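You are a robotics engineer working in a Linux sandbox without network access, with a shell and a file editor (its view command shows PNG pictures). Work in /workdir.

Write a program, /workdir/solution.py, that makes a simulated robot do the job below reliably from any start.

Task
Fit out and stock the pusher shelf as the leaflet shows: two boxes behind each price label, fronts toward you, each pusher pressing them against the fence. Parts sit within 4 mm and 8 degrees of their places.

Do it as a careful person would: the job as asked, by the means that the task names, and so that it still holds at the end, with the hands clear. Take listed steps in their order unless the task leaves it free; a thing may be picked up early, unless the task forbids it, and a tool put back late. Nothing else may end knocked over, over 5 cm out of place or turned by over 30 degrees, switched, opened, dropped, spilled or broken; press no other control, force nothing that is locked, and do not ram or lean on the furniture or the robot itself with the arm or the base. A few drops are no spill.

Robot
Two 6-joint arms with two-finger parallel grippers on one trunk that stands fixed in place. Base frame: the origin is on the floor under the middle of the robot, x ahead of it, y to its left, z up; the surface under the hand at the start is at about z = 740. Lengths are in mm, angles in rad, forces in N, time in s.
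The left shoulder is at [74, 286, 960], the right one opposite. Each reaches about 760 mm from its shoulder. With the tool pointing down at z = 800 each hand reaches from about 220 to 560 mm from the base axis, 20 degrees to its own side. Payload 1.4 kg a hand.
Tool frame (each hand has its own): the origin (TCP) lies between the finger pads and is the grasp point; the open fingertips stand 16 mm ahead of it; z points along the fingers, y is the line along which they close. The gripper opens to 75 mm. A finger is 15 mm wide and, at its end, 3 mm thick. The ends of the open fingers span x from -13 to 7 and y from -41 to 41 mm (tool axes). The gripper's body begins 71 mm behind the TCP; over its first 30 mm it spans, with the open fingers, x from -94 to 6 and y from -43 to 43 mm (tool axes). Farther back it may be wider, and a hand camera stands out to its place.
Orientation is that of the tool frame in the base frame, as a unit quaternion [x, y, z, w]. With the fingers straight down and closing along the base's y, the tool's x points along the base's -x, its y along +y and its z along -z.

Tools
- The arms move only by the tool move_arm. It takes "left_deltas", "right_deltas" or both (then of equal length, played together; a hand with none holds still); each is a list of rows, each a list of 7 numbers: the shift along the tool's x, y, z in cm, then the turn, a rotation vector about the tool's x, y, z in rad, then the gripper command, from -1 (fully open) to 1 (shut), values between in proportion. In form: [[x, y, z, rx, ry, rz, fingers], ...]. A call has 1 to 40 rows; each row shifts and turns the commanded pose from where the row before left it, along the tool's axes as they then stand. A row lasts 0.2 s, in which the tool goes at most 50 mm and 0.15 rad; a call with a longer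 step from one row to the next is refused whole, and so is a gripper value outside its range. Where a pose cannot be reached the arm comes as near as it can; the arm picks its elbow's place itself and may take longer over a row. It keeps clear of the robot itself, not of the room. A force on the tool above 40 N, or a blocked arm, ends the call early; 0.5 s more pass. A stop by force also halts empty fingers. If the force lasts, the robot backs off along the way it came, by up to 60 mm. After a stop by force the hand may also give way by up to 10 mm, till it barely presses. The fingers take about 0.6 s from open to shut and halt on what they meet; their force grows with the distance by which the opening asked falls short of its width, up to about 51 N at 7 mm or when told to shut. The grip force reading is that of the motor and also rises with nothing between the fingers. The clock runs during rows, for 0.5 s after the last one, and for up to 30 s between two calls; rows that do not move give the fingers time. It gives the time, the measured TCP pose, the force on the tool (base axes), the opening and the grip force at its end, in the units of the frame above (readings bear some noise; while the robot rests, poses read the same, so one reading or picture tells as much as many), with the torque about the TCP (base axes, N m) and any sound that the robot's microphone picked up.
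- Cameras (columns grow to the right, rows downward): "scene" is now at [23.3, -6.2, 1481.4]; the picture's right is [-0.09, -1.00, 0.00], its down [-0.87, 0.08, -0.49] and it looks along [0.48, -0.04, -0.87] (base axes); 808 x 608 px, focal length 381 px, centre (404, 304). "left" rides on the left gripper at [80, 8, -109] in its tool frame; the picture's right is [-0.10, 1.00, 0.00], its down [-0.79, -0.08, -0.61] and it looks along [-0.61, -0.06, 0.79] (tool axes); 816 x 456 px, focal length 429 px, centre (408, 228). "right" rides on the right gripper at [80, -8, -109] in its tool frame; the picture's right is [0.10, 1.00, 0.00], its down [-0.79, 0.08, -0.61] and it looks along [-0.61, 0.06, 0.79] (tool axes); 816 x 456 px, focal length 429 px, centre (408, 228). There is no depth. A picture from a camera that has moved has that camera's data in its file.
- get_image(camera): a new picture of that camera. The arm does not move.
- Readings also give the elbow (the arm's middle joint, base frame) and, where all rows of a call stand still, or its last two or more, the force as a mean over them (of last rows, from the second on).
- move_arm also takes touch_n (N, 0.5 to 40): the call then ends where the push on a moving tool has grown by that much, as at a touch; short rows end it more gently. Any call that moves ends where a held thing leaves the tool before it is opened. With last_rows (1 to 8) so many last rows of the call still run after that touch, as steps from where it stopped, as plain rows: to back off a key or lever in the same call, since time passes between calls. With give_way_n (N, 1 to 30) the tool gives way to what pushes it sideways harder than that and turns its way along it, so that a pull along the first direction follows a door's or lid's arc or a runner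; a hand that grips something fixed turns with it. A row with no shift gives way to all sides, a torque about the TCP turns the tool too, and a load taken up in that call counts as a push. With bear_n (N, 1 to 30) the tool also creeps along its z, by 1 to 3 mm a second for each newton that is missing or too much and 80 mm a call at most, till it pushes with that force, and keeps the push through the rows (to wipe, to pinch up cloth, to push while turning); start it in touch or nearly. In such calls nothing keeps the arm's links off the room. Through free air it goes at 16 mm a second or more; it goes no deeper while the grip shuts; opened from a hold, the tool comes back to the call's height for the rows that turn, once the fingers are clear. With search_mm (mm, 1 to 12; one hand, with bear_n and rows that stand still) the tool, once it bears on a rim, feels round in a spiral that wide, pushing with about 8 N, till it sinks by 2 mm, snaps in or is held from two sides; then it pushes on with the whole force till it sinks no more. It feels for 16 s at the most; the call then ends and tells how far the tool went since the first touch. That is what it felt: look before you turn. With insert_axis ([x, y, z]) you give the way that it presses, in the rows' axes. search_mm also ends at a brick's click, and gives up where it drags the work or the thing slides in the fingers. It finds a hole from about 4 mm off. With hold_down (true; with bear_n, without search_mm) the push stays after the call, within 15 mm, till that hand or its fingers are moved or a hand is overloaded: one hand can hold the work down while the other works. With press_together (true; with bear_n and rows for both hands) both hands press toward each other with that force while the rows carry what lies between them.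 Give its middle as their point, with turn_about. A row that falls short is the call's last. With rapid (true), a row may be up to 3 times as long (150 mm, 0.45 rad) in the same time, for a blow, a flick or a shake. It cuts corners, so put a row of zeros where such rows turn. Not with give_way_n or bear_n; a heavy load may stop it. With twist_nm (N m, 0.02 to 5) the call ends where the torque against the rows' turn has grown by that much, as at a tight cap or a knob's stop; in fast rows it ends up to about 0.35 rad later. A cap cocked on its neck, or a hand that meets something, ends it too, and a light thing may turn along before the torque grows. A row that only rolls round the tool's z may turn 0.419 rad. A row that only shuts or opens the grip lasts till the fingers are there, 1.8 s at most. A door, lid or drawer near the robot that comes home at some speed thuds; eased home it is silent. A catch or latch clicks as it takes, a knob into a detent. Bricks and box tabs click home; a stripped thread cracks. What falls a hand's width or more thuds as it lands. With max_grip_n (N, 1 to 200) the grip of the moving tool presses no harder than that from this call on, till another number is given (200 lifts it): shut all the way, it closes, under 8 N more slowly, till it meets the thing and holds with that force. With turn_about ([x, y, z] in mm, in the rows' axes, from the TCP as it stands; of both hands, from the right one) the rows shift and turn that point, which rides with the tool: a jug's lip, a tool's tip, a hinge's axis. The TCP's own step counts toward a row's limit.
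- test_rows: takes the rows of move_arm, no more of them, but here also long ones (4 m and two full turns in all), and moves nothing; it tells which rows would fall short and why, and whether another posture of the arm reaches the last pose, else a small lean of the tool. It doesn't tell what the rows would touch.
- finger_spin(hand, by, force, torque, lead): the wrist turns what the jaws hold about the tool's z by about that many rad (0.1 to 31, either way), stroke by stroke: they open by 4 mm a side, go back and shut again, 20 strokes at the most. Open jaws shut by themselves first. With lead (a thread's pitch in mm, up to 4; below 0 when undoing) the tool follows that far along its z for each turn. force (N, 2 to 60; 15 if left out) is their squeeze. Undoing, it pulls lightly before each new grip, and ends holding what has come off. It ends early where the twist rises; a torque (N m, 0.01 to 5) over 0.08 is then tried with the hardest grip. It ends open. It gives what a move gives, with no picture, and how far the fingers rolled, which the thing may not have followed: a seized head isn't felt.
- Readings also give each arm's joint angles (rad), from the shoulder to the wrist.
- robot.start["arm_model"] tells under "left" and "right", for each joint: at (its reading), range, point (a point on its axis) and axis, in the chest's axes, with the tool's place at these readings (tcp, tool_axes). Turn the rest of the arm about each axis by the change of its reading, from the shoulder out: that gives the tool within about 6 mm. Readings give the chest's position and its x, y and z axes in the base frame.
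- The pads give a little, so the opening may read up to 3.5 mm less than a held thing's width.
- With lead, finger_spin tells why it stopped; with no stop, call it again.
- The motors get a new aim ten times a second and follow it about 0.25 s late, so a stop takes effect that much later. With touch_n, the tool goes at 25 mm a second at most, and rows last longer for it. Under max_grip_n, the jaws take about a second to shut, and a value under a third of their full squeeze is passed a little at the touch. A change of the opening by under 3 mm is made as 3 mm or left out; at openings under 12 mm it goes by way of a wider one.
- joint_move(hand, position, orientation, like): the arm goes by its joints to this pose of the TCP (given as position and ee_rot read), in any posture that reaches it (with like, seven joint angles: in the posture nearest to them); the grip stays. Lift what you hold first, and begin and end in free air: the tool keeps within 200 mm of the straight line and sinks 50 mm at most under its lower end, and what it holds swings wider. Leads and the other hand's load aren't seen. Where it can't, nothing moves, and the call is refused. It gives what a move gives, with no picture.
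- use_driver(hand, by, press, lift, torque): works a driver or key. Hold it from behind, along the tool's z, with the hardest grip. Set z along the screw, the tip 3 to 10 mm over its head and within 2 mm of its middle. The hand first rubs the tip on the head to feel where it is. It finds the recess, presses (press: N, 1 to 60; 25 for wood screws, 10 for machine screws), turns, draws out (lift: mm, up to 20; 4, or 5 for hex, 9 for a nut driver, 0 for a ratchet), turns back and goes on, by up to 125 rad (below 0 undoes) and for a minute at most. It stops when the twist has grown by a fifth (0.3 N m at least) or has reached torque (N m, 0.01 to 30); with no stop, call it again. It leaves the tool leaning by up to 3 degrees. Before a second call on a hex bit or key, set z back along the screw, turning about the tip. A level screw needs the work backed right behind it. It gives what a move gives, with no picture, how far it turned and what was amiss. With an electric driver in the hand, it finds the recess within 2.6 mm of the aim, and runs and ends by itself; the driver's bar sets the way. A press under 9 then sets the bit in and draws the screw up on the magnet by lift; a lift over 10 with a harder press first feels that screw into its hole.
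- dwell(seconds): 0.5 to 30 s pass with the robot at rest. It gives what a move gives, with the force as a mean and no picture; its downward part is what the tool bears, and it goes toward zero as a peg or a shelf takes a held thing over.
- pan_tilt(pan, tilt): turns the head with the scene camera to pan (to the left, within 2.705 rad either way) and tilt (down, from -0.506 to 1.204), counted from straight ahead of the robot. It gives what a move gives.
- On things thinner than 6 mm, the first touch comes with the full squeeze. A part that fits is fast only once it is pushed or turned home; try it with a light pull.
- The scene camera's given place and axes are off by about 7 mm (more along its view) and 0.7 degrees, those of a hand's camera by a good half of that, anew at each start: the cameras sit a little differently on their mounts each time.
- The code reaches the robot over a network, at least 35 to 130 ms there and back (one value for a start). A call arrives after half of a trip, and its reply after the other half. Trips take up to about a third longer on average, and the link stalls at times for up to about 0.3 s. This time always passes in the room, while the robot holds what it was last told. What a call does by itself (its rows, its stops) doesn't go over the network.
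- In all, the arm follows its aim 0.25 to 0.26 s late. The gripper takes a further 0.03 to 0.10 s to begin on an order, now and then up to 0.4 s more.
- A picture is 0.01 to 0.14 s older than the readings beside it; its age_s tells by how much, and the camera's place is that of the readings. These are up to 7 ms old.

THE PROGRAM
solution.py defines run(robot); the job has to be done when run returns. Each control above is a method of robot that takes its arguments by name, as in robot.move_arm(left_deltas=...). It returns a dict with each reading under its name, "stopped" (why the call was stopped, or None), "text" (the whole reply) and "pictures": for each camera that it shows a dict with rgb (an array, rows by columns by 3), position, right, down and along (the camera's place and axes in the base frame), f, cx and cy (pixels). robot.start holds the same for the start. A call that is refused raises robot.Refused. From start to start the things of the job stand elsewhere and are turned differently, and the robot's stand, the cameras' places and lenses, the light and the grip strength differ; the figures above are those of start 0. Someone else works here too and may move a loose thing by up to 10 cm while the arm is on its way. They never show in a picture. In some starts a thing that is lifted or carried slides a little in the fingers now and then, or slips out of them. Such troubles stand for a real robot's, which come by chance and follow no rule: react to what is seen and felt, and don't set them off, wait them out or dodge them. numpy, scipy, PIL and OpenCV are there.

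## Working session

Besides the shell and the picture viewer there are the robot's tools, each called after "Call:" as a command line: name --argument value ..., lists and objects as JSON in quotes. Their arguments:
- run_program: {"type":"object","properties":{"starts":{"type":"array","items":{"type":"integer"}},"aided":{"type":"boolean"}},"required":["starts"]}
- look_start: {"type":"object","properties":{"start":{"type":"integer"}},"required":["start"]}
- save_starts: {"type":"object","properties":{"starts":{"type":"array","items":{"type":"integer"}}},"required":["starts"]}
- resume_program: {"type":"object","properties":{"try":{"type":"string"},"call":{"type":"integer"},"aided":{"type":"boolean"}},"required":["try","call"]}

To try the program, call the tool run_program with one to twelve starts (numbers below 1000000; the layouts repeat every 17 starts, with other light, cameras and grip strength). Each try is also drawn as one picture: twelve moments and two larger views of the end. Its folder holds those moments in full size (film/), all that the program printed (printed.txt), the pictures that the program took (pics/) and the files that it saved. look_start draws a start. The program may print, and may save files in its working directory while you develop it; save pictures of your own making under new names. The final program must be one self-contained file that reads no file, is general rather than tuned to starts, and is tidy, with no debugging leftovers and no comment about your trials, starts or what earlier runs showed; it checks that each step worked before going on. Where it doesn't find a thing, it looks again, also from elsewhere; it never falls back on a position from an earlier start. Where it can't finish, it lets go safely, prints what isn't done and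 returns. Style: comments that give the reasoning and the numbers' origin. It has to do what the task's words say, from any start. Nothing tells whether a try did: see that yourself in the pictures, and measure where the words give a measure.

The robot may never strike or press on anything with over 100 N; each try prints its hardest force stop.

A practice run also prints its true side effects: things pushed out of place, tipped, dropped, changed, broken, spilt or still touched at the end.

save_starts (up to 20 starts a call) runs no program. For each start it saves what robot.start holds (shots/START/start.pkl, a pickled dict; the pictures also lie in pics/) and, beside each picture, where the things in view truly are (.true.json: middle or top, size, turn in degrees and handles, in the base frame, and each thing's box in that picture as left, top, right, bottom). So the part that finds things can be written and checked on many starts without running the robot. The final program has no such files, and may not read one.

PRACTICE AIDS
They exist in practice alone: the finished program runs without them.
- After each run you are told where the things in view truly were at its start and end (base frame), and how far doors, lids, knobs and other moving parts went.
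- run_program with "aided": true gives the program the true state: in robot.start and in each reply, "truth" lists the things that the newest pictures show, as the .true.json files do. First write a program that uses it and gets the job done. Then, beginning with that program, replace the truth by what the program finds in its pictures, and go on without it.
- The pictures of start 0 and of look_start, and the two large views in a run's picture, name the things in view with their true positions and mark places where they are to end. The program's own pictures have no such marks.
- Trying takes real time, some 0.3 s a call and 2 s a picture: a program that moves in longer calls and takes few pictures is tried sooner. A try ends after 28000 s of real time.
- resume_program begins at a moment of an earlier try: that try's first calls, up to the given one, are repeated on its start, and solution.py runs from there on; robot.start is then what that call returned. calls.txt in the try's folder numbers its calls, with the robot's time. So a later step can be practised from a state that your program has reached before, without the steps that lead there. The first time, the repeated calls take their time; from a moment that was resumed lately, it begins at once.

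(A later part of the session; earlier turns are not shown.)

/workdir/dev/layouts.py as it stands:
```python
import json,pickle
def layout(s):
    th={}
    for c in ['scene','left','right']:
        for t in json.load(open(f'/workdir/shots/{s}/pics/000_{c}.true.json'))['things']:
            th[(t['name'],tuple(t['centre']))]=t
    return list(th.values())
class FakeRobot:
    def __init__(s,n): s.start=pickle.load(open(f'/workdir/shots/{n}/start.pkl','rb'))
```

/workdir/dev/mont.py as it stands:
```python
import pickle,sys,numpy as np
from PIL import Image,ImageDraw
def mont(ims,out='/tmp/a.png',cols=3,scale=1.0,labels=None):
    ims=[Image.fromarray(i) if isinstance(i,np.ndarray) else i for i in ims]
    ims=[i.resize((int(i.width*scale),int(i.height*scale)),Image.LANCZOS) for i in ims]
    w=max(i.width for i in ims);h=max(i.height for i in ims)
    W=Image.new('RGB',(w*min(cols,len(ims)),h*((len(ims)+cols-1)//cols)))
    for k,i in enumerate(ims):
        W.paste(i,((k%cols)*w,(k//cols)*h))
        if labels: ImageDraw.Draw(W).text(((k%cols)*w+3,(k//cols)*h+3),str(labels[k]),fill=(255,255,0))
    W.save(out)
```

Call:
run_program --starts '[114,115,116,117,118,119,120,121,122,123,124,125]'

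```text
start 114: the program ran to its end; ended at 1318 s after 836 calls; force stops 0; side effects: none; picture: runs/037_start114/film.png
truly, at the start (base frame, mm): shelf divider middle [379.0, -240.0, 773.0], turned -78.0 degrees; shelf divider middle [392.0, -305.0, 773.0], turned -83.0 degrees; shelf divider middle [460.0, -363.0, 773.0], turned -88.0 degrees; shelf divider middle [344.0, -434.0, 773.0], turned -76.0 degrees; front fence middle [319.0, 3.0, 763.0], turned -90.0 degrees; rose soap box middle [262.0, 284.0, 781.0], turned -72.0 degrees; rose soap box middle [444.0, 269.0, 781.0], turned -84.0 degrees; tea soap box middle [368.0, 297.0, 781.0], turned -97.0 degrees; tea soap box middle [560.0, 371.0, 781.0], turned 115.0 degrees; plaster box middle [295.0, 451.0, 785.0], turned -110.0 degrees; plaster box middle [394.0, 449.0, 785.0], turned 26.0 degrees; price strip middle [260.0, 17.0, 755.0], turned 79.0 degrees; right pusher middle [406.0, -126.0, 788.0], slid to -0.0 (shut 0.0, open 135.0); middle pusher middle [406.0, -26.0, 788.0], slid to -0.0 (shut 0.0, open 135.0); left pusher middle [406.0, 100.0, 788.0], slid to -0.0 (shut 0.0, open 135.0)
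truly, at the end (base frame, mm): shelf divider middle [480.0, -163.0, 783.0], turned -90.0 degrees; shelf divider middle [480.0, -89.0, 783.0], turned -90.0 degrees; shelf divider middle [480.0, 37.0, 783.0], turned -90.0 degrees; shelf divider middle [480.0, 163.0, 783.0], turned 90.0 degrees; front fence middle [386.0, -1.0, 773.0], turned -90.0 degrees; rose soap box middle [451.0, 98.0, 803.0], turned -90.0 degrees; rose soap box middle [409.0, 99.0, 803.0], turned -90.0 degrees; tea soap box middle [452.0, -26.0, 803.0], turned -90.0 degrees; tea soap box middle [409.0, -28.0, 803.0], turned -90.0 degrees; plaster box middle [448.0, -124.0, 807.0], turned -90.0 degrees; plaster box middle [408.0, -125.0, 807.0], turned -90.0 degrees; price strip middle [365.0, 0.0, 765.0], turned -90.0 degrees
truly, parts that move: right pusher slides from 0 (shut) to 135 (open) mm: -0 at the start, -0 to 135 on the way, 72.4 at the end; middle pusher slides from 0 (shut) to 135 (open) mm: -0 at the start, -0 to 135 on the way, 76.5 at the end; left pusher slides from 0 (shut) to 135 (open) mm: -0 at the start, -0 to 135 on the way, 76.5 at the end
The shelf is fitted out and stocked.

start 115: the program ran to its end; ended at 1162 s after 749 calls; force stops 0; side effects: none; picture: runs/037_start115/film.png
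truly, at the start (base frame, mm): shelf divider middle [423.0, -276.0, 773.0], turned -84.0 degrees; shelf divider middle [413.0, -325.0, 773.0], turned -92.0 degrees; shelf divider middle [421.0, -410.0, 773.0], turned -105.0 degrees; shelf divider middle [252.0, -491.0, 773.0], turned -92.0 degrees; front fence middle [265.0, -46.0, 763.0], turned -88.0 degrees; rose soap box middle [252.0, 217.0, 781.0], turned -92.0 degrees; rose soap box middle [384.0, 210.0, 781.0], turned -91.0 degrees; tea soap box middle [323.0, 230.0, 781.0], turned -92.0 degrees; tea soap box middle [498.0, 257.0, 781.0], turned 2.0 degrees; plaster box middle [210.0, 339.0, 785.0], turned -85.0 degrees; plaster box middle [282.0, 387.0, 785.0], turned -115.0 degrees; price strip middle [222.0, -129.0, 755.0], turned -88.0 degrees; right pusher middle [356.0, -176.0, 788.0], slid to -0.0 (shut 0.0, open 135.0); left pusher middle [356.0, 50.0, 788.0], slid to -0.0 (shut 0.0, open 135.0); middle pusher middle [356.0, -76.0, 788.0], slid to -0.0 (shut 0.0, open 135.0); leaflet middle [688.0, -49.0, 873.0], turned -93.0 degrees
truly, at the end (base frame, mm): shelf divider middle [430.0, -213.0, 783.0], turned -90.0 degrees; shelf divider middle [430.0, -13.0, 783.0], turned -90.0 degrees; shelf divider middle [430.0, 113.0, 783.0], turned -90.0 degrees; shelf divider middle [429.0, -139.0, 783.0], turned -90.0 degrees; front fence middle [336.0, -51.0, 773.0], turned -90.0 degrees; rose soap box middle [359.0, 50.0, 803.0], turned -90.0 degrees; rose soap box middle [401.0, 51.0, 803.0], turned -90.0 degrees; tea soap box middle [401.0, -77.0, 803.0], turned -90.0 degrees; tea soap box middle [359.0, -77.0, 803.0], turned -90.0 degrees; plaster box middle [398.0, -176.0, 807.0], turned -90.0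 degrees; plaster box middle [358.0, -177.0, 807.0], turned -90.0 degrees; price strip middle [315.0, -50.0, 765.0], turned -90.0 degrees
truly, parts that move: right pusher slides from 0 (shut) to 135 (open) mm: -0 at the start, -0 to 134.6 on the way, 72.4 at the end; left pusher slides from 0 (shut) to 135 (open) mm: -0 at the start, -0 to 135 on the way, 76.5 at the end; middle pusher slides from 0 (shut) to 135 (open) mm: -0 at the start, -0 to 134.9 on the way, 76.5 at the end
The shelf is fitted out and stocked.

start 116: the program ran to its end; ended at 1341 s after 888 calls; force stops 0; side effects: none; picture: runs/037_start116/film.png
truly, at the start (base frame, mm): shelf divider middle [436.0, -138.0, 773.0], turned -87.0 degrees; shelf divider middle [428.0, -197.0, 773.0], turned -76.0 degrees; shelf divider middle [395.0, -262.0, 773.0], turned -94.0 degrees; shelf divider middle [448.0, -340.0, 773.0], turned -114.0 degrees; front fence middle [367.0, 89.0, 763.0], turned -94.0 degrees; rose soap box middle [356.0, 361.0, 781.0], turned -95.0 degrees; rose soap box middle [497.0, 391.0, 781.0], turned -86.0 degrees; tea soap box middle [420.0, 367.0, 781.0], turned -90.0 degrees; tea soap box middle [663.0, 441.0, 781.0], turned 104.0 degrees; plaster box middle [420.0, 527.0, 785.0], turned 150.0 degrees; plaster box middle [519.0, 520.0, 785.0], turned -117.0 degrees; price strip middle [286.0, 44.0, 755.0], turned 91.0 degrees; left pusher middle [456.0, 200.0, 788.0], slid to -0.0 (shut 0.0, open 135.0); right pusher middle [456.0, -26.0, 788.0], slid to -0.0 (shut 0.0, open 135.0); middle pusher middle [456.0, 74.0, 788.0], slid to -0.0 (shut 0.0, open 135.0)
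truly, at the end (base frame, mm): shelf divider middle [530.0, 263.0, 783.0], turned -90.0 degrees; shelf divider middle [530.0, -64.0, 783.0], turned -90.0 degrees; shelf divider middle [530.0, 137.0, 783.0], turned 90.0 degrees; shelf divider middle [530.0, 11.0, 783.0], turned -90.0 degrees; front fence middle [436.0, 99.0, 773.0], turned 90.0 degrees; rose soap box middle [502.0, 200.0, 803.0], turned -90.0 degrees; rose soap box middle [459.0, 202.0, 803.0], turned -90.0 degrees; tea soap box middle [459.0, 73.0, 803.0], turned -90.0 degrees; tea soap box middle [501.0, 74.0, 803.0], turned -90.0 degrees; plaster box middle [458.0, -27.0, 807.0], turned -90.0 degrees; plaster box middle [498.0, -27.0, 807.0], turned -90.0 degrees; price strip middle [415.0, 100.0, 765.0], turned -90.0 degrees
truly, parts that move: left pusher slides from 0 (shut) to 135 (open) mm: -0 at the start, -0 to 134.9 on the way, 76.5 at the end; right pusher slides from 0 (shut) to 135 (open) mm: -0 at the start, -0 to 134.9 on the way, 72.4 at the end; middle pusher slides from 0 (shut) to 135 (open) mm: -0 at the start, -0 to 134.9 on the way, 76.5 at the end
The shelf is fitted out and stocked.

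start 117: the program ran to its end; ended at 1275 s after 882 calls; force stops 0; side effects: none; picture: runs/037_start117/film.png
truly, at the start (base frame, mm): shelf divider middle [444.0, -190.0, 773.0], turned -85.0 degrees; shelf divider middle [494.0, -260.0, 773.0], turned -94.0 degrees; shelf divider middle [338.0, -315.0, 773.0], turned -89.0 degrees; shelf divider middle [311.0, -392.0, 773.0], turned -99.0 degrees; front fence middle [313.0, 114.0, 763.0], turned -90.0 degrees; rose soap box middle [247.0, 232.0, 781.0], turned -92.0 degrees; rose soap box middle [472.0, 341.0, 781.0], turned -84.0 degrees; tea soap box middle [376.0, 320.0, 781.0], turned 103.0 degrees; tea soap box middle [558.0, 330.0, 781.0], turned -67.0 degrees; plaster box middle [322.0, 474.0, 785.0], turned 159.0 degrees; plaster box middle [483.0, 505.0, 785.0], turned -101.0 degrees; price strip middle [267.0, -121.0, 755.0], turned 87.0 degrees; left pusher middle [406.0, 150.0, 788.0], slid to -0.0 (shut 0.0, open 135.0); right pusher middle [406.0, -76.0, 788.0], slid to -0.0 (shut 0.0, open 135.0)
truly, at the end (base frame, mm): shelf divider middle [480.0, -39.0, 783.0], turned -90.0 degrees; shelf divider middle [481.0, 87.0, 783.0], turned -90.0 degrees; shelf divider middle [480.0, 213.0, 783.0], turned 90.0 degrees; shelf divider middle [479.0, -113.0, 783.0], turned -90.0 degrees; front fence middle [386.0, 50.0, 773.0], turned -90.0 degrees; rose soap box middle [410.0, 149.0, 803.0], turned -90.0 degrees; rose soap box middle [452.0, 150.0, 803.0], turned -90.0 degrees; tea soap box middle [409.0, 24.0, 803.0], turned -90.0 degrees; tea soap box middle [451.0, 23.0, 803.0], turned -90.0 degrees; plaster box middle [408.0, -77.0, 807.0], turned -90.0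 degrees; plaster box middle [448.0, -79.0, 807.0], turned -90.0 degrees; price strip middle [365.0, 51.0, 765.0], turned -90.0 degrees
truly, parts that move: left pusher slides from 0 (shut) to 135 (open) mm: -0 at the start, -0 to 135 on the way, 76.5 at the end; right pusher slides from 0 (shut) to 135 (open) mm: -0 at the start, -0 to 134.9 on the way, 72.4 at the end; middle pusher slides from 0 (shut) to 135 (open) mm: -0 at the start, -0 to 134.9 on the way, 76.5 at the end
The shelf is fitted out and stocked.

start 118: the program ran to its end; ended at 1388 s after 954 calls; force stops 0; side effects: none; picture: runs/037_start118/film.png
truly, at the start (base frame, mm): shelf divider middle [576.0, -256.0, 773.0], turned -91.0 degrees; shelf divider middle [556.0, -300.0, 773.0], turned -90.0 degrees; shelf divider middle [523.0, -355.0, 773.0], turned -105.0 degrees; shelf divider middle [577.0, -470.0, 773.0], turned -98.0 degrees; front fence middle [422.0, 17.0, 763.0], turned -90.0 degrees; rose soap box middle [372.0, 252.0, 781.0], turned -86.0 degrees; rose soap box middle [540.0, 315.0, 781.0], turned -89.0 degrees; tea soap box middle [459.0, 282.0, 781.0], turned 66.0 degrees; tea soap box middle [715.0, 287.0, 781.0], turned 87.0 degrees; plaster box middle [460.0, 452.0, 785.0], turned -124.0 degrees; plaster box middle [619.0, 385.0, 785.0], turned -122.0 degrees; price strip middle [362.0, -164.0, 755.0], turned -80.0 degrees; right pusher middle [506.0, -126.0, 788.0], slid to -0.0 (shut 0.0, open 135.0); middle pusher middle [506.0, -26.0, 788.0], slid to -0.0 (shut 0.0, open 135.0); left pusher middle [506.0, 100.0, 788.0], slid to -0.0 (shut 0.0, open 135.0)
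truly, at the end (base frame, mm): shelf divider middle [580.0, -163.0, 783.0], turned -90.0 degrees; shelf divider middle [580.0, -89.0, 783.0], turned -90.0 degrees; shelf divider middle [580.0, 163.0, 783.0], turned 90.0 degrees; shelf divider middle [581.0, 37.0, 783.0], turned -90.0 degrees; front fence middle [486.0, 0.0, 773.0], turned -90.0 degrees; rose soap box middle [510.0, 98.0, 803.0], turned -90.0 degrees; rose soap box middle [552.0, 98.0, 803.0], turned -90.0 degrees; tea soap box middle [509.0, -26.0, 803.0], turned -90.0 degrees; tea soap box middle [551.0, -23.0, 803.0], turned -90.0 degrees; plaster box middle [508.0, -126.0, 807.0], turned -90.0 degrees; plaster box middle [548.0, -125.0, 807.0], turned -90.0 degrees; price strip middle [465.0, 0.0, 765.0], turned -90.0 degrees
truly, parts that move: right pusher slides from 0 (shut) to 135 (open) mm: -0 at the start, -0 to 135 on the way, 72.4 at the end; middle pusher slides from 0 (shut) to 135 (open) mm: -0 at the start, -0 to 134.8 on the way, 76.5 at the end; left pusher slides from 0 (shut) to 135 (open) mm: -0 at the start, -0 to 135 on the way, 76.5 at the end
front rose box: the rose is not where it was
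back plaster box: the plaster has swung round in the fingers
The shelf is fitted out and stocked.

start 119: the program ran to its end; ended at 829 s after 567 calls; force stops 0; side effects: none; picture: runs/037_start119/film.png
truly, at the start (base frame, mm): shelf divider middle [461.0, -290.0, 773.0], turned -95.0 degrees; shelf divider middle [360.0, -353.0, 773.0], turned -80.0 degrees; shelf divider middle [430.0, -412.0, 773.0], turned -87.0 degrees; shelf divider middle [427.0, -508.0, 773.0], turned -80.0 degrees; front fence middle [381.0, -72.0, 763.0], turned -89.0 degrees; rose soap box middle [302.0, 168.0, 781.0], turned -88.0 degrees; rose soap box middle [491.0, 240.0, 781.0], turned -101.0 degrees; tea soap box middle [377.0, 250.0, 781.0], turned -82.0 degrees; tea soap box middle [641.0, 254.0, 781.0], turned 92.0 degrees; plaster box middle [431.0, 363.0, 785.0], turned -84.0 degrees; plaster box middle [555.0, 397.0, 785.0], turned -116.0 degrees; price strip middle [314.0, -143.0, 755.0], turned -95.0 degrees; right pusher middle [456.0, -176.0, 788.0], slid to -0.0 (shut 0.0, open 135.0); middle pusher middle [456.0, -76.0, 788.0], slid to -0.0 (shut 0.0, open 135.0); left pusher middle [456.0, 50.0, 788.0], slid to -0.0 (shut 0.0, open 135.0)
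truly, at the end (base frame, mm): shelf divider middle [530.0, -13.0, 783.0], turned -90.0 degrees; shelf divider middle [530.0, -213.0, 783.0], turned -90.0 degrees; shelf divider middle [530.0, -139.0, 783.0], turned -90.0 degrees; shelf divider middle [530.0, 113.0, 783.0], turned -90.0 degrees; front fence middle [437.0, -50.0, 773.0], turned -90.0 degrees; rose soap box middle [302.0, 168.0, 781.0], turned -88.0 degrees; rose soap box middle [491.0, 240.0, 781.0], turned -101.0 degrees; tea soap box middle [377.0, 250.0, 781.0], turned -82.0 degrees; tea soap box middle [641.0, 254.0, 781.0], turned 92.0 degrees; plaster box middle [431.0, 363.0, 785.0], turned -84.0 degrees; plaster box middle [555.0, 397.0, 785.0], turned -116.0 degrees; price strip middle [383.0, -60.0, 745.0], turned -93.0 degrees
truly, parts that move: right pusher slides from 0 (shut) to 135 (open) mm: -0 at the start, -0 to -0 on the way, -0 at the end; middle pusher slides from 0 (shut) to 135 (open) mm: -0 at the start, -0 to -0 on the way, -0 at the end; left pusher slides from 0 (shut) to 135 (open) mm: -0 at the start, -0 to 1.5 on the way, -0 at the end
price strip: the strip has slipped out of the fingers
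price strip: none is within reach
price strip: none is within reach
price strip: the fingers missed
price strip: the fingers missed
price strip: the fingers missed
price strip: the fingers missed
price strip: the fingers missed
price strip: the fingers missed
price strip: the fingers missed
price strip: the fingers missed
price strip: the fingers missed
Not done: price strip, lock the rose pusher, lock the tea pusher, lock the plaster pusher, front tea box, front plaster box, front rose box, back tea box, back plaster box, back rose box, release the rose pusher, release the tea pusher, release the plaster pusher

start 120: the program ran to its end; ended at 1326 s after 890 calls; force stops 0; side effects: none; picture: runs/037_start120/film.png
truly, at the start (base frame, mm): shelf divider middle [525.0, -135.0, 773.0], turned -105.0 degrees; shelf divider middle [586.0, -219.0, 773.0], turned -88.0 degrees; shelf divider middle [408.0, -242.0, 773.0], turned -68.0 degrees; shelf divider middle [585.0, -344.0, 773.0], turned -90.0 degrees; front fence middle [392.0, 151.0, 763.0], turned -87.0 degrees; rose soap box middle [369.0, 401.0, 781.0], turned -62.0 degrees; rose soap box middle [562.0, 401.0, 781.0], turned -89.0 degrees; tea soap box middle [470.0, 364.0, 781.0], turned -80.0 degrees; tea soap box middle [662.0, 416.0, 781.0], turned -60.0 degrees; plaster box middle [446.0, 546.0, 785.0], turned -114.0 degrees; plaster box middle [567.0, 565.0, 785.0], turned -87.0 degrees; price strip middle [334.0, 14.0, 755.0], turned 87.0 degrees; right pusher middle [506.0, -26.0, 788.0], slid to -0.0 (shut 0.0, open 135.0); middle pusher middle [506.0, 74.0, 788.0], slid to -0.0 (shut 0.0, open 135.0); left pusher middle [506.0, 200.0, 788.0], slid to -0.0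 (shut 0.0, open 135.0)
truly, at the end (base frame, mm): shelf divider middle [580.0, 263.0, 783.0], turned -90.0 degrees; shelf divider middle [580.0, -63.0, 783.0], turned -90.0 degrees; shelf divider middle [580.0, 137.0, 783.0], turned 90.0 degrees; shelf divider middle [580.0, 11.0, 783.0], turned -90.0 degrees; front fence middle [486.0, 99.0, 773.0], turned 90.0 degrees; rose soap box middle [509.0, 202.0, 803.0], turned -90.0 degrees; rose soap box middle [552.0, 199.0, 803.0], turned -90.0 degrees; tea soap box middle [509.0, 76.0, 803.0], turned -90.0 degrees; tea soap box middle [552.0, 73.0, 803.0], turned -90.0 degrees; plaster box middle [508.0, -25.0, 807.0], turned -90.0 degrees; plaster box middle [548.0, -26.0, 807.0], turned -90.0 degrees; price strip middle [465.0, 100.0, 765.0], turned -90.0 degrees
truly, parts that move: right pusher slides from 0 (shut) to 135 (open) mm: -0 at the start, -0 to 134.9 on the way, 72.4 at the end; middle pusher slides from 0 (shut) to 135 (open) mm: -0 at the start, -0 to 134.9 on the way, 76.5 at the end; left pusher slides from 0 (shut) to 135 (open) mm: -0 at the start, -0 to 135 on the way, 76.5 at the end
back tea box: the fingers met something
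The shelf is fitted out and stocked.

start 121: the program ran to its end; ended at 1132 s after 769 calls; force stops 0; side effects: none; picture: runs/037_start121/film.png
truly, at the start (base frame, mm): shelf divider middle [434.0, -164.0, 773.0], turned -87.0 degrees; shelf divider middle [300.0, -256.0, 773.0], turned -102.0 degrees; shelf divider middle [502.0, -287.0, 773.0], turned -92.0 degrees; shelf divider middle [508.0, -402.0, 773.0], turned -114.0 degrees; front fence middle [295.0, 124.0, 763.0], turned -87.0 degrees; rose soap box middle [269.0, 379.0, 781.0], turned -89.0 degrees; rose soap box middle [441.0, 330.0, 781.0], turned -83.0 degrees; tea soap box middle [359.0, 316.0, 781.0], turned -88.0 degrees; tea soap box middle [553.0, 352.0, 781.0], turned -92.0 degrees; plaster box middle [362.0, 482.0, 785.0], turned -91.0 degrees; plaster box middle [485.0, 474.0, 785.0], turned -94.0 degrees; price strip middle [235.0, -26.0, 755.0], turned -89.0 degrees; left pusher middle [406.0, 150.0, 788.0], slid to -0.0 (shut 0.0, open 135.0); right pusher middle [406.0, -76.0, 788.0], slid to -0.0 (shut 0.0, open 135.0); middle pusher middle [406.0, 24.0, 788.0], slid to -0.0 (shut 0.0, open 135.0); leaflet middle [737.0, -17.0, 873.0], turned -89.0 degrees
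truly, at the end (base frame, mm): shelf divider middle [480.0, 213.0, 783.0], turned -90.0 degrees; shelf divider middle [480.0, -113.0, 783.0], turned -90.0 degrees; shelf divider middle [480.0, -39.0, 783.0], turned -90.0 degrees; shelf divider middle [480.0, 87.0, 783.0], turned -90.0 degrees; front fence middle [386.0, 49.0, 773.0], turned -90.0 degrees; rose soap box middle [452.0, 149.0, 803.0], turned -90.0 degrees; rose soap box middle [409.0, 150.0, 803.0], turned -90.0 degrees; tea soap box middle [409.0, 22.0, 803.0], turned -90.0 degrees; tea soap box middle [452.0, 24.0, 803.0], turned -90.0 degrees; plaster box middle [408.0, -74.0, 807.0], turned -90.0 degrees; plaster box middle [448.0, -75.0, 807.0], turned -90.0 degrees; price strip middle [365.0, 50.0, 765.0], turned -90.0 degrees
truly, parts that move: left pusher slides from 0 (shut) to 135 (open) mm: -0 at the start, -0 to 134.9 on the way, 76.5 at the end; right pusher slides from 0 (shut) to 135 (open) mm: -0 at the start, -0 to 135 on the way, 72.4 at the end; middle pusher slides from 0 (shut) to 135 (open) mm: -0 at the start, -0 to 135 on the way, 76.5 at the end
The shelf is fitted out and stocked.

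start 122: the program ran to its end; ended at 1295 s after 893 calls; force stops 0; side effects: none; picture: runs/037_start122/film.png
truly, at the start (base frame, mm): shelf divider middle [545.0, -296.0, 773.0], turned -85.0 degrees; shelf divider middle [365.0, -318.0, 773.0], turned -98.0 degrees; shelf divider middle [412.0, -394.0, 773.0], turned -86.0 degrees; shelf divider middle [379.0, -481.0, 773.0], turned -80.0 degrees; front fence middle [351.0, -8.0, 763.0], turned -89.0 degrees; rose soap box middle [329.0, 241.0, 781.0], turned -94.0 degrees; rose soap box middle [525.0, 220.0, 781.0], turned -95.0 degrees; tea soap box middle [418.0, 240.0, 781.0], turned -114.0 degrees; tea soap box middle [657.0, 222.0, 781.0], turned -121.0 degrees; plaster box middle [411.0, 422.0, 785.0], turned -75.0 degrees; plaster box middle [530.0, 347.0, 785.0], turned 21.0 degrees; price strip middle [268.0, 162.0, 755.0], turned 90.0 degrees; right pusher middle [456.0, -176.0, 788.0], slid to -0.0 (shut 0.0, open 135.0); middle pusher middle [456.0, -76.0, 788.0], slid to -0.0 (shut 0.0, open 135.0); left pusher middle [456.0, 50.0, 788.0], slid to -0.0 (shut 0.0, open 135.0)
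truly, at the end (base frame, mm): shelf divider middle [530.0, -13.0, 783.0], turned -90.0 degrees; shelf divider middle [530.0, -214.0, 783.0], turned -90.0 degrees; shelf divider middle [530.0, -139.0, 783.0], turned -90.0 degrees; shelf divider middle [530.0, 113.0, 783.0], turned -90.0 degrees; front fence middle [436.0, -51.0, 773.0], turned -90.0 degrees; rose soap box middle [459.0, 47.0, 803.0], turned -90.0 degrees; rose soap box middle [502.0, 51.0, 803.0], turned -90.0 degrees; tea soap box middle [459.0, -78.0, 803.0], turned -90.0 degrees; tea soap box middle [501.0, -75.0, 803.0], turned -90.0 degrees; plaster box middle [458.0, -176.0, 807.0], turned -90.0 degrees; plaster box middle [498.0, -175.0, 807.0], turned -90.0 degrees; price strip middle [415.0, -50.0, 765.0], turned -90.0 degrees
truly, parts that move: right pusher slides from 0 (shut) to 135 (open) mm: -0 at the start, -0 to 134.6 on the way, 72.4 at the end; middle pusher slides from 0 (shut) to 135 (open) mm: -0 at the start, -0 to 135 on the way, 76.5 at the end; left pusher slides from 0 (shut) to 135 (open) mm: -0 at the start, -0 to 135 on the way, 76.5 at the end
The shelf is fitted out and stocked.

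start 123: the program ran to its end; ended at 1223 s after 825 calls; force stops 0; side effects: none; picture: runs/037_start123/film.png
truly, at the start (base frame, mm): shelf divider middle [497.0, -237.0, 773.0], turned -86.0 degrees; shelf divider middle [379.0, -295.0, 773.0], turned -85.0 degrees; shelf divider middle [375.0, -359.0, 773.0], turned -76.0 degrees; shelf divider middle [570.0, -402.0, 773.0], turned -102.0 degrees; front fence middle [356.0, -29.0, 763.0], turned -86.0 degrees; rose soap box middle [310.0, 300.0, 781.0], turned -89.0 degrees; rose soap box middle [507.0, 259.0, 781.0], turned -97.0 degrees; tea soap box middle [429.0, 261.0, 781.0], turned -77.0 degrees; tea soap box middle [601.0, 355.0, 781.0], turned -77.0 degrees; plaster box middle [436.0, 406.0, 785.0], turned -96.0 degrees; plaster box middle [518.0, 384.0, 785.0], turned -62.0 degrees; price strip middle [288.0, 6.0, 755.0], turned -94.0 degrees; right pusher middle [456.0, -126.0, 788.0], slid to -0.0 (shut 0.0, open 135.0); middle pusher middle [456.0, -26.0, 788.0], slid to -0.0 (shut 0.0, open 135.0); left pusher middle [456.0, 100.0, 788.0], slid to -0.0 (shut 0.0, open 135.0)
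truly, at the end (base frame, mm): shelf divider middle [529.0, -89.0, 783.0], turned -90.0 degrees; shelf divider middle [530.0, -163.0, 783.0], turned -90.0 degrees; shelf divider middle [530.0, 163.0, 783.0], turned 90.0 degrees; shelf divider middle [530.0, 37.0, 783.0], turned -90.0 degrees; front fence middle [436.0, 0.0, 773.0], turned -90.0 degrees; rose soap box middle [502.0, 98.0, 803.0], turned -90.0 degrees; rose soap box middle [459.0, 99.0, 803.0], turned -90.0 degrees; tea soap box middle [459.0, -26.0, 803.0], turned -90.0 degrees; tea soap box middle [501.0, -26.0, 803.0], turned -90.0 degrees; plaster box middle [498.0, -124.0, 807.0], turned -90.0 degrees; plaster box middle [458.0, -126.0, 807.0], turned -90.0 degrees; price strip middle [415.0, 0.0, 765.0], turned -90.0 degrees
truly, parts that move: right pusher slides from 0 (shut) to 135 (open) mm: -0 at the start, -0 to 135 on the way, 72.4 at the end; middle pusher slides from 0 (shut) to 135 (open) mm: -0 at the start, -0 to 135 on the way, 76.5 at the end; left pusher slides from 0 (shut) to 135 (open) mm: -0 at the start, -0 to 135 on the way, 76.5 at the end
The shelf is fitted out and stocked.

start 124: the program ran to its end; ended at 1347 s after 925 calls; force stops 0; side effects: none; picture: runs/037_start124/film.png
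truly, at the start (base frame, mm): shelf divider middle [566.0, -184.0, 773.0], turned -104.0 degrees; shelf divider middle [432.0, -254.0, 773.0], turned -97.0 degrees; shelf divider middle [526.0, -300.0, 773.0], turned -90.0 degrees; shelf divider middle [605.0, -410.0, 773.0], turned -96.0 degrees; front fence middle [384.0, -28.0, 763.0], turned -90.0 degrees; rose soap box middle [367.0, 363.0, 781.0], turned -85.0 degrees; rose soap box middle [559.0, 319.0, 781.0], turned 91.0 degrees; tea soap box middle [448.0, 318.0, 781.0], turned -93.0 degrees; tea soap box middle [670.0, 322.0, 781.0], turned -82.0 degrees; plaster box middle [437.0, 506.0, 785.0], turned -78.0 degrees; plaster box middle [631.0, 444.0, 785.0], turned -91.0 degrees; price strip middle [323.0, 117.0, 755.0], turned 84.0 degrees; right pusher middle [506.0, -76.0, 788.0], slid to -0.0 (shut 0.0, open 135.0); middle pusher middle [506.0, 24.0, 788.0], slid to -0.0 (shut 0.0, open 135.0); left pusher middle [506.0, 150.0, 788.0], slid to -0.0 (shut 0.0, open 135.0)
truly, at the end (base frame, mm): shelf divider middle [580.0, -114.0, 783.0], turned -90.0 degrees; shelf divider middle [580.0, 213.0, 783.0], turned 90.0 degrees; shelf divider middle [580.0, -39.0, 783.0], turned -90.0 degrees; shelf divider middle [580.0, 87.0, 783.0], turned -90.0 degrees; front fence middle [486.0, 49.0, 773.0], turned 90.0 degrees; rose soap box middle [509.0, 150.0, 803.0], turned -90.0 degrees; rose soap box middle [552.0, 148.0, 803.0], turned -90.0 degrees; tea soap box middle [509.0, 25.0, 803.0], turned -90.0 degrees; tea soap box middle [552.0, 23.0, 803.0], turned -90.0 degrees; plaster box middle [508.0, -79.0, 807.0], turned -90.0 degrees; plaster box middle [548.0, -76.0, 807.0], turned -90.0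 degrees; price strip middle [465.0, 50.0, 765.0], turned -90.0 degrees
truly, parts that move: right pusher slides from 0 (shut) to 135 (open) mm: -0 at the start, -0 to 135 on the way, 72.4 at the end; middle pusher slides from 0 (shut) to 135 (open) mm: -0 at the start, -0 to 135 on the way, 76.5 at the end; left pusher slides from 0 (shut) to 135 (open) mm: -0 at the start, -0 to 135 on the way, 76.5 at the end
The shelf is fitted out and stocked.

start 125: the program ran to its end; ended at 1192 s after 854 calls; force stops 0; side effects: none; picture: runs/037_start125/film.png
truly, at the start (base frame, mm): shelf divider middle [426.0, -339.0, 773.0], turned -88.0 degrees; shelf divider middle [415.0, -406.0, 773.0], turned -91.0 degrees; shelf divider middle [501.0, -449.0, 773.0], turned -89.0 degrees; shelf divider middle [408.0, -548.0, 773.0], turned -101.0 degrees; front fence middle [371.0, -85.0, 763.0], turned -95.0 degrees; rose soap box middle [356.0, 204.0, 781.0], turned -90.0 degrees; rose soap box middle [491.0, 166.0, 781.0], turned -94.0 degrees; tea soap box middle [428.0, 206.0, 781.0], turned -90.0 degrees; tea soap box middle [596.0, 205.0, 781.0], turned 68.0 degrees; plaster box middle [435.0, 356.0, 785.0], turned -76.0 degrees; plaster box middle [621.0, 337.0, 785.0], turned -100.0 degrees; price strip middle [327.0, -62.0, 755.0], turned -90.0 degrees; right pusher middle [456.0, -226.0, 788.0], slid to -0.0 (shut 0.0, open 135.0); middle pusher middle [456.0, -126.0, 788.0], slid to -0.0 (shut 0.0, open 135.0); left pusher middle [456.0, 0.0, 788.0], slid to -0.0 (shut 0.0, open 135.0)
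truly, at the end (base frame, mm): shelf divider middle [530.0, -263.0, 783.0], turned -90.0 degrees; shelf divider middle [530.0, -189.0, 783.0], turned -90.0 degrees; shelf divider middle [530.0, 63.0, 783.0], turned -90.0 degrees; shelf divider middle [530.0, -63.0, 783.0], turned -90.0 degrees; front fence middle [436.0, -101.0, 773.0], turned -90.0 degrees; rose soap box middle [460.0, -1.0, 803.0], turned -90.0 degrees; rose soap box middle [502.0, 2.0, 803.0], turned -90.0 degrees; tea soap box middle [501.0, -124.0, 803.0], turned -90.0 degrees; tea soap box middle [459.0, -124.0, 803.0], turned -90.0 degrees; plaster box middle [458.0, -225.0, 807.0], turned -90.0 degrees; plaster box middle [498.0, -224.0, 807.0], turned -90.0 degrees; price strip middle [415.0, -100.0, 765.0], turned -90.0 degrees
truly, parts that move: right pusher slides from 0 (shut) to 135 (open) mm: -0 at the start, -0 to 135 on the way, 72.4 at the end; middle pusher slides from 0 (shut) to 135 (open) mm: -0 at the start, -0 to 135 on the way, 76.5 at the end; left pusher slides from 0 (shut) to 135 (open) mm: -0 at the start, -0 to 135 on the way, 76.5 at the end
back rose box: the rose has slipped out of the fingers
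The shelf is fitted out and stocked.
```

View /workdir/runs/037_start119/film.png

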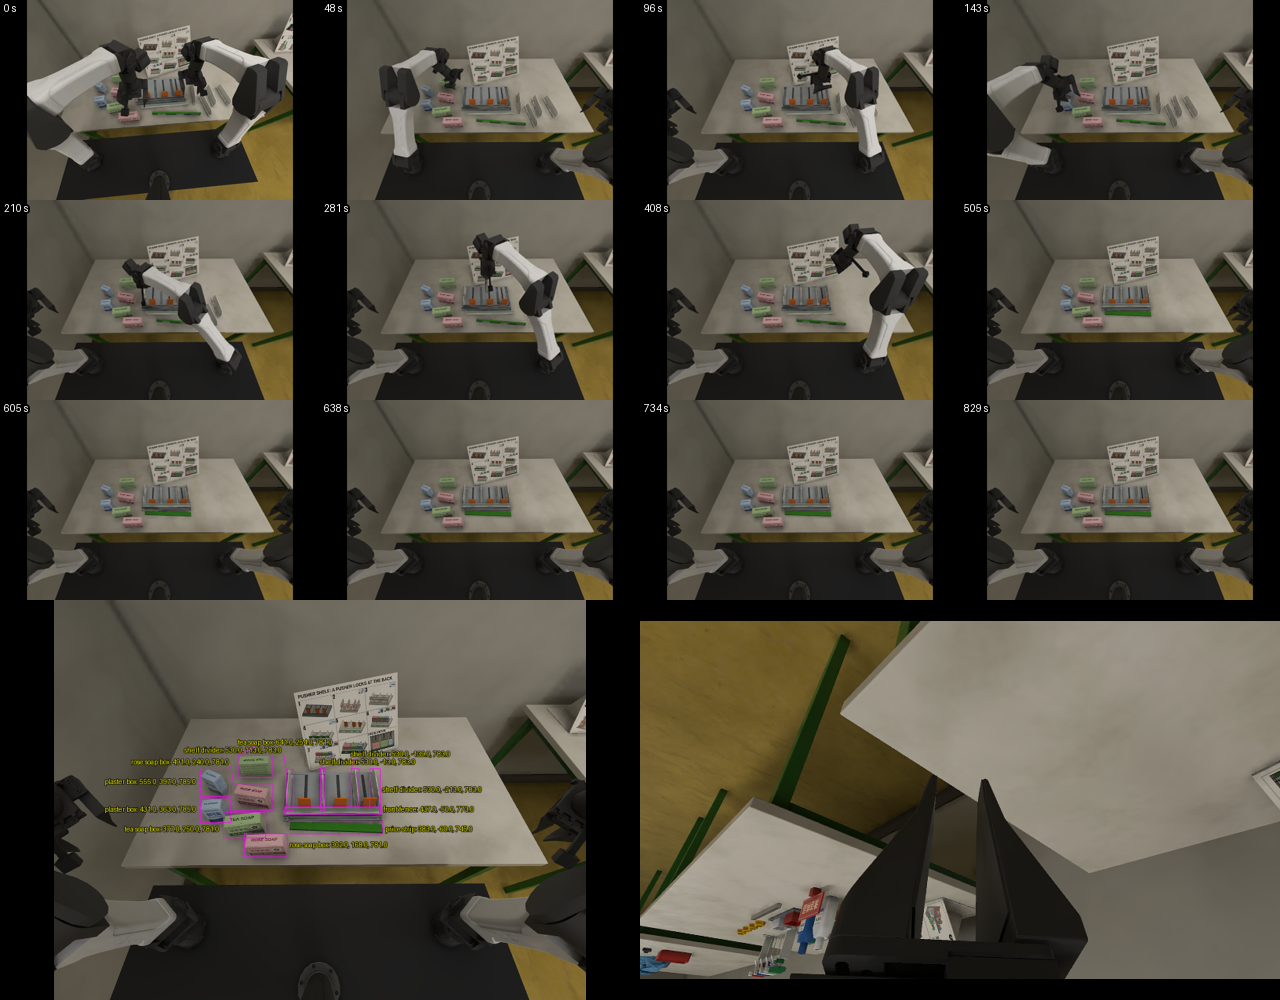

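```bash
cd /workdir && cp solution.py bak/solution_r037.py && ls runs/037_start119 runs/037_start119/film && ls runs/037_start119/pics | grep png | tr '\n' ' ' && sed -n 270,340p runs/037_start119/calls.txt | cut -c1-150
```

```text
runs/037_start119:
calls.txt
film
film.png
pics
printed.txt
solution.py

runs/037_start119/film:
00_0s.png
01_48s.png
02_96s.png
03_143s.png
04_210s.png
05_281s.png
06_408s.png
07_505s.png
08_605s.png
09_638s.png
10_734s.png
11_829s.png
000_left.png 000_right.png 000_scene.png 007_scene.png 012_left.png 013_left.png 017_left.png 022_left.png 027_left.png 031_left.png 037_right.png 038_right.png 044_right.png 051_right.png 055_right.png 060_right.png 064_scene.png 069_left.png 072_left.png 076_left.png 080_left.png 084_left.png 087_left.png 096_right.png 100_right.png 104_right.png 108_right.png 111_right.png 114_right.png 120_right.png 123_right.png 132_right.png 141_right.png 164_right.png 168_scene.png 173_right.png 176_right.png 184_right.png 192_right.png 205_right.png 208_scene.png 212_right.png 215_right.png 225_right.png 234_right.png 248_right.png 252_scene.png 256_right.png 259_right.png 267_right.png 275_right.png 291_right.png 294_scene.png 299_right.png 302_right.png 310_right.png 315_right.png 331_right.png 334_scene.png 338_right.png 341_right.png 348_right.png 359_scene.png 362_right.png 365_right.png 371_scene.png 375_right.png 378_right.png 384_scene.png 387_right.png 391_right.png 395_right.png 411_scene.png 414_right.png 418_right.png 421_right.png 436_scene.png 440_right.png 444_right.png 448_right.png 462_scene.png 466_right.png 470_right.png 473_right.png 487_scene.png 490_right.png 495_right.png 498_right.png 510_scene.png 513_right.png 517_right.png 520_right.png 535_scene.png 538_right.png 542_right.png 546_right.png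 560_scene.png 564_right.png 568_right.png 571_right.png 584_scene.png 587_right.png 591_right.png 595_right.png 270 433.9 s move_arm
271 434.6 s move_arm
272 435.5 s move_arm
273 436.2 s move_arm
274 436.9 s move_arm
275 438.1 s move_arm
276 439.0 s move_arm
277 439.1 s get_image
278 440.6 s move_arm
279 442.5 s move_arm
280 443.2 s move_arm
281 443.3 s get_image
282 445.0 s move_arm
283 445.8 s move_arm
284 446.6 s move_arm
285 447.9 s move_arm
286 449.3 s move_arm
287 451.2 s move_arm
288 454.5 s move_arm
289 457.9 s move_arm
290 459.0 s move_arm
291 461.0 s move_arm
292 462.6 s move_arm
293 465.9 s move_arm
294 466.7 s move_arm
295 467.4 s move_arm
296 467.4 s get_image
297 471.3 s move_arm
298 472.0 s move_arm
299 472.1 s get_image
300 476.3 s move_arm
301 480.7 s move_arm
302 481.4 s move_arm
303 481.5 s get_image
304 483.0 s move_arm
305 483.8 s move_arm
306 483.8 s get_image
307 485.2 s move_arm
308 486.4 s move_arm
309 487.1 s move_arm
310 487.9 s move_arm
311 489.1 s move_arm
312 490.0 s move_arm
313 490.1 s get_image
314 491.6 s move_arm
315 494.9 s move_arm
316 495.6 s move_arm
317 497.1 s move_arm
318 498.1 s move_arm
319 500.9 s move_arm
320 501.7 s move_arm
321 504.2 s move_arm
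322 505.0 s move_arm
323 505.0 s get_image
324 510.6 s move_arm
325 511.3 s move_arm
326 511.4 s get_image
327 513.6 s move_arm
328 514.4 s move_arm
329 514.4 s get_image
330 516.1 s move_arm
331 517.3 s move_arm
332 518.2 s move_arm
333 521.0 s move_arm
334 521.8 s move_arm
335 521.8 s get_image
336 527.2 s move_arm
337 527.9 s move_arm
338 528.7 s move_arm
339 528.7 s get_image
340 531.0 s move_arm
```

```bash
cd /workdir && for d in runs/0{19,2,3}*_start*; do if grep -q "slipped" $d/printed.txt 2>/dev/null; then echo "$d: $(grep slipped $d/printed.txt | sed 's/ has slipped out of the fingers//' | tr '\n' ';') => $(grep -E '^(Not done|The shelf)' $d/printed.txt | cut -c1-40) $(grep -h TILTED $d/log.txt 2>/dev/null | head -1 | cut -c1-170)"; fi; done; echo; grep -lE '^(Not done|The shelf)' runs/0{19,2,3}*_start*/printed.txt | wc -l; for d in runs/0{19,2,3}*_start*; do grep -H '^Not done' $d/printed.txt | cut -c1-90; done
```

```text
runs/022_start45: front rose box: the rose; => The shelf is fitted out and stocked. 
runs/022_start54: back rose box: the rose; => Not done: back rose box, back tea box, r [687 1060] TILTED {'name': 'rose soap box', 'centre': [504.0, 52.0, 783.0], 'size': [118.0, 42.0, 82.0], 'yaw': -90.0, 'tilt': 90, 'foot_top_z': [762.0, 804.0]}
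runs/023_start61: front plaster box: the plaster; => The shelf is fitted out and stocked. 
runs/023_start71: front plaster box: the plaster; => The shelf is fitted out and stocked. 
runs/024_start78: front tea box: the tea;back tea box: the tea; => Not done: back tea box, release the rose [681 1048] TILTED {'name': 'tea soap box', 'centre': [322.0, -13.0, 761.0], 'size': [118.0, 42.0, 82.0], 'yaw': 137.0, 'tilt': 90, 'foot_top_z': [740.0, 782.0]}
runs/024_start83: price strip: the strip; => The shelf is fitted out and stocked. 
runs/024_start85: price strip: the strip; => The shelf is fitted out and stocked. 
runs/025_start90: price strip: the strip; => Not done: price strip, lock the rose pus 
runs/025_start96: front tea box: the tea;back tea box: the tea; => Not done: release the plaster pusher 
runs/025_start98: price strip: the strip;price strip: the strip;price strip: the strip; => The shelf is fitted out and stocked. 
runs/026_start96: fence: the fence; => The shelf is fitted out and stocked. [239 405] TILTED {'name': 'shelf divider', 'centre': [576.0, 213.0, 789.0], 'size': [16.0, 163.0, 66.0], 'yaw': 90.0, 'tilt': 4, 'foot_top_z': [750.0, 828.0]}
runs/027_start101: back tea box: the tea; => The shelf is fitted out and stocked. 
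runs/027_start107: fence: the fence; => Not done: back tea box, back plaster box [786 1197] TILTED {'name': 'tea soap box', 'centre': [659.0, 352.0, 761.0], 'size': [118.0, 42.0, 82.0], 'yaw': -75.0, 'tilt': 90, 'foot_top_z': [740.0, 782.0]}
runs/037_start119: price strip: the strip; => Not done: price strip, lock the rose pus 
runs/037_start125: back rose box: the rose; => The shelf is fitted out and stocked. 

79
runs/021_start42/printed.txt:Not done: divider 1, divider 2, divider 3, divider 4, fence, 
runs/021_start45/printed.txt:Not done: release the tea pusher, release the plaster pusher
runs/021_start50/printed.txt:Not done: divider 1, divider 2, divider 3, divider 4, fence, 
runs/021_start56/printed.txt:Not done: divider 1, divider 2, divider 3, divider 4, fence, 
runs/022_start42/printed.txt:Not done: lock the tea pusher, lock the plaster pusher, front
runs/022_start50/printed.txt:Not done: back tea box, release the rose pusher, release the 
runs/022_start52/printed.txt:Not done: release the tea pusher, release the plaster pusher
runs/022_start54/printed.txt:Not done: back rose box, back tea box, release the rose pushe
runs/022_start56/printed.txt:Not done: release the tea pusher, release the plaster pusher
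runs/022_start58/printed.txt:Not done: back tea box, release the rose pusher, release the 
runs/023_start75/printed.txt:Not done: back rose box, release the rose pusher, release the
runs/024_start78/printed.txt:Not done: back tea box, release the rose pusher, release the 
runs/025_start90/printed.txt:Not done: price strip, lock the rose pusher, lock the tea pus
runs/025_start96/printed.txt:Not done: release the plaster pusher
runs/027_start107/printed.txt:Not done: back tea box, back plaster box, back rose box, rel
runs/037_start119/printed.txt:Not done: price strip, lock the rose pusher, lock the tea pu
```

```bash
cd /workdir && cat dev/data.py dev/dbg.py dev/ed.py dev/range.sh; ls dev; ls runs/036_start3
```

```text
import sys,pickle,glob,json,re
sys.path.insert(0,'/workdir/dev')
exec(open('/workdir/dev/lib.py').read()+open('/workdir/dev/dbg.py').read())
from layouts import *
from mont import mont
SH={0:(456,-50),1:(506,100),2:(406,50),3:(456,-50),4:(456,0),5:(506,50),6:(456,-100),7:(506,0),8:(406,-50),9:(406,0),10:(506,-100),11:(506,50),12:(406,0),13:(356,-50),14:(456,100),15:(406,50),16:(506,0)}
def note(*a): pass
def picture(path):
    d=json.load(open(path[:-4]+'.json')); d['rgb']=np.array(Image.open(path).convert('RGB')); return d
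def sets():
    for d in sorted(glob.glob('/workdir/runs/*')):
        if int(d.split('/')[-1][:3])<12: continue
        f=sorted(glob.glob(d+'/pics/*_scene.png'),key=lambda p:int(p.split('/')[-1].split('_')[0]))
        if len(f)>1:
            s=int(d.split('start')[1]); yield s,d,picture(f[1])
def truth_world(s):
    tr=layout(s%17); shelf=Thing('shelf',standing(*SH[s%17],0))
    return shelf,[Thing('pusher',shelf.T@shift(PUSHER_X,y)) for y in LANES.values()],true_things(tr)
def load_world(path):
    d=pickle.load(open(path,'rb')); w=World.__new__(World)
    w.shelf,w.leaflet,w.ground=Thing('shelf',d['shelf']),Thing('leaflet',d['leaflet']),d['ground']
    w.pushers={k:Thing('pusher',T) for k,T in d['pushers'].items()}; w.parts=[]
    for kind,T,home,fk in d['parts']:
        t=Thing(kind,T); t.home,t.inspected=home,fk; w.parts.append(t)
    return w,d
def surveys(run):
    """(call, state file, picture file) of each survey of a run"""
    return [(int(s[-8:-4]),s,p) for s,p in zip(sorted(glob.glob(run+'/s[0-9]*.pkl')),sorted(glob.glob(run+'/pics/*_scene.png'),key=lambda p:int(p.split('/')[-1].split('_')[0]))[1:])]

class Replay:
    def __init__(s,n): s.start=FakeRobot(n).start; s.pic=None
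    def get_image(s,camera): return {'pictures':{camera:s.pic}}
def load_arms(d,n):
    r=Replay(n%17); arms=[Arm(r,k) for k in SIDE]
    for a,st in zip(arms,d['arms']): a.__dict__.update({k:v for k,v in st.items() if k!='mishaps'})
    return r,arms


# ================================================================== development aids
import pickle, time
from PIL import Image
np.set_printoptions(precision=2, suppress=True, linewidth=200)
KINDS = {"shelf divider": "divider", "front fence": "fence", "price strip": "strip", "rose soap box": "rose",
         "tea soap box": "tea", "plaster box": "plaster"}

def overlay(view, used, things=None, k=2, flip=False, hidden=False):
    rgb = view.rgb.copy()
    if hidden:
        rgb[view.hidden] //= 2
    im = cv2.resize(rgb, None, fx=k, fy=k, interpolation=cv2.INTER_CUBIC)
    for t in used:
        uv = view.edges(t, things or used, 4)[2]
        for u, v in uv:
            cv2.circle(im, (int(round(((u + .5) * k - .5) * 16)), int(round(((v + .5) * k - .5) * 16))), 10, (255, 0, 0), -1, cv2.LINE_AA, 4)
    return im[::-1, ::-1].copy() if flip else im

def true_things(truth):
    out = []
    for t in truth:
        if t["name"] in KINDS:
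            kind = KINDS[t["name"]]
            yaw = (t["yaw"] + (90 if kind == "divider" else 0)) * DEG
            out.append(Thing(kind, standing(*t["centre"][:2], yaw, t["foot_top_z"][0])))
    return out

def true_shelf(truth):
    for t in truth:
        for name, y in zip(("left pusher", "middle pusher", "right pusher"), (100, -26, -126)):
            if t["name"] == name:
                return standing(t["centre"][0] - t["now"], t["centre"][1] - y, 0)

def show(T):
    return np.r_[T[:3, 3], Rotation.from_matrix(T[:3, :3]).as_euler("xyz", degrees=True)].round(1)

def tw(T):
    v = untwist(T)
    return np.r_[v[:3], v[3:] / DEG].round(2)


def true_leaflet(truth, shelf):
    for t in truth:
        if t["name"] == "leaflet":
            return Thing("leaflet", standing(*t["centre"][:2], t["yaw"] * DEG))
    return Thing("leaflet", shelf.T @ standing(315, 0, -np.pi / 2, 0))
def sub(p,old,new,count=1):
    p='/workdir/src/'+p; s=open(p).read(); assert s.count(old)>=1,(p,old[:60]); open(p,'w').write(s.replace(old,new,count))
def between(p,a,b,new):
    p='/workdir/src/'+p; s=open(p).read(); i=s.index(a); j=s.index(b,i) if b else len(s); open(p,'w').write(s[:i]+new+s[j:])
f () 
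{ 
    awk -v a=$2 -v b=$3 '{n=substr($1,2)+0} n>=a && n<=b' runs/$1/log.txt | sed 's/ sh0.*corr/ corr/; s/\[.stops so.*//' | cut -c1-170
}
aided.py
ba.py
ba1.py
ba2.py
ba3.py
ba4.py
ba5.py
ba6.py
bak.sh
base0.py
base1.py
build.sh
collect.py
data.py
dbg.py
e1.py
e2.py
e3.py
e4.py
e5.py
ed.py
facedata.py
faces.pkl
faces.py
facetest.py
far.py
feet.py
feet2.py
findtest.py
flip.py
goals.py
heldtest.py
inhand0.py
ins.py
kin.py
layouts.py
lib.py
lint.py
lock.py
log.py
looks.py
mont.py
pics.sh
pinch.py
plan.py
plansim.py
ps.sh
range.sh
relneg.py
reltest.py
seat0.py
shoves.py
sidetest.py
slants.py
slides.sh
vis0.py
zoom.py
calls.txt
fault.txt
film
film.png
log.txt
looks.pkl
o0006.jpg
o0011.jpg
o0014.jpg
o0017.jpg
o0020.jpg
o0023.jpg
o0029.jpg
o0032.jpg
o0039.jpg
o0042.jpg
o0045.jpg
o0048.jpg
o0052.jpg
o0055.jpg
o0058.jpg
o0062.jpg
o0065.jpg
o0068.jpg
o0071.jpg
o0076.jpg
o0079.jpg
o0083.jpg
o0086.jpg
o0089.jpg
o0095.jpg
o0098.jpg
o0112.jpg
o0122.jpg
o0125.jpg
o0132.jpg
o0138.jpg
o0142.jpg
o0158.jpg
o0167.jpg
o0170.jpg
o0175.jpg
o0186.jpg
o0189.jpg
o0194.jpg
o0197.jpg
o0207.jpg
o0220.jpg
o0223.jpg
o0228.jpg
o0238.jpg
o0242.jpg
o0247.jpg
o0250.jpg
o0264.jpg
o0275.jpg
o0279.jpg
o0284.jpg
o0294.jpg
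o0297.jpg
o0304.jpg
pics
printed.txt
s0006.pkl
s0048.pkl
s0122.pkl
s0132.pkl
s0167.pkl
s0186.pkl
s0220.pkl
s0238.pkl
s0275.pkl
s0294.pkl
s0304.pkl
solution.py
```

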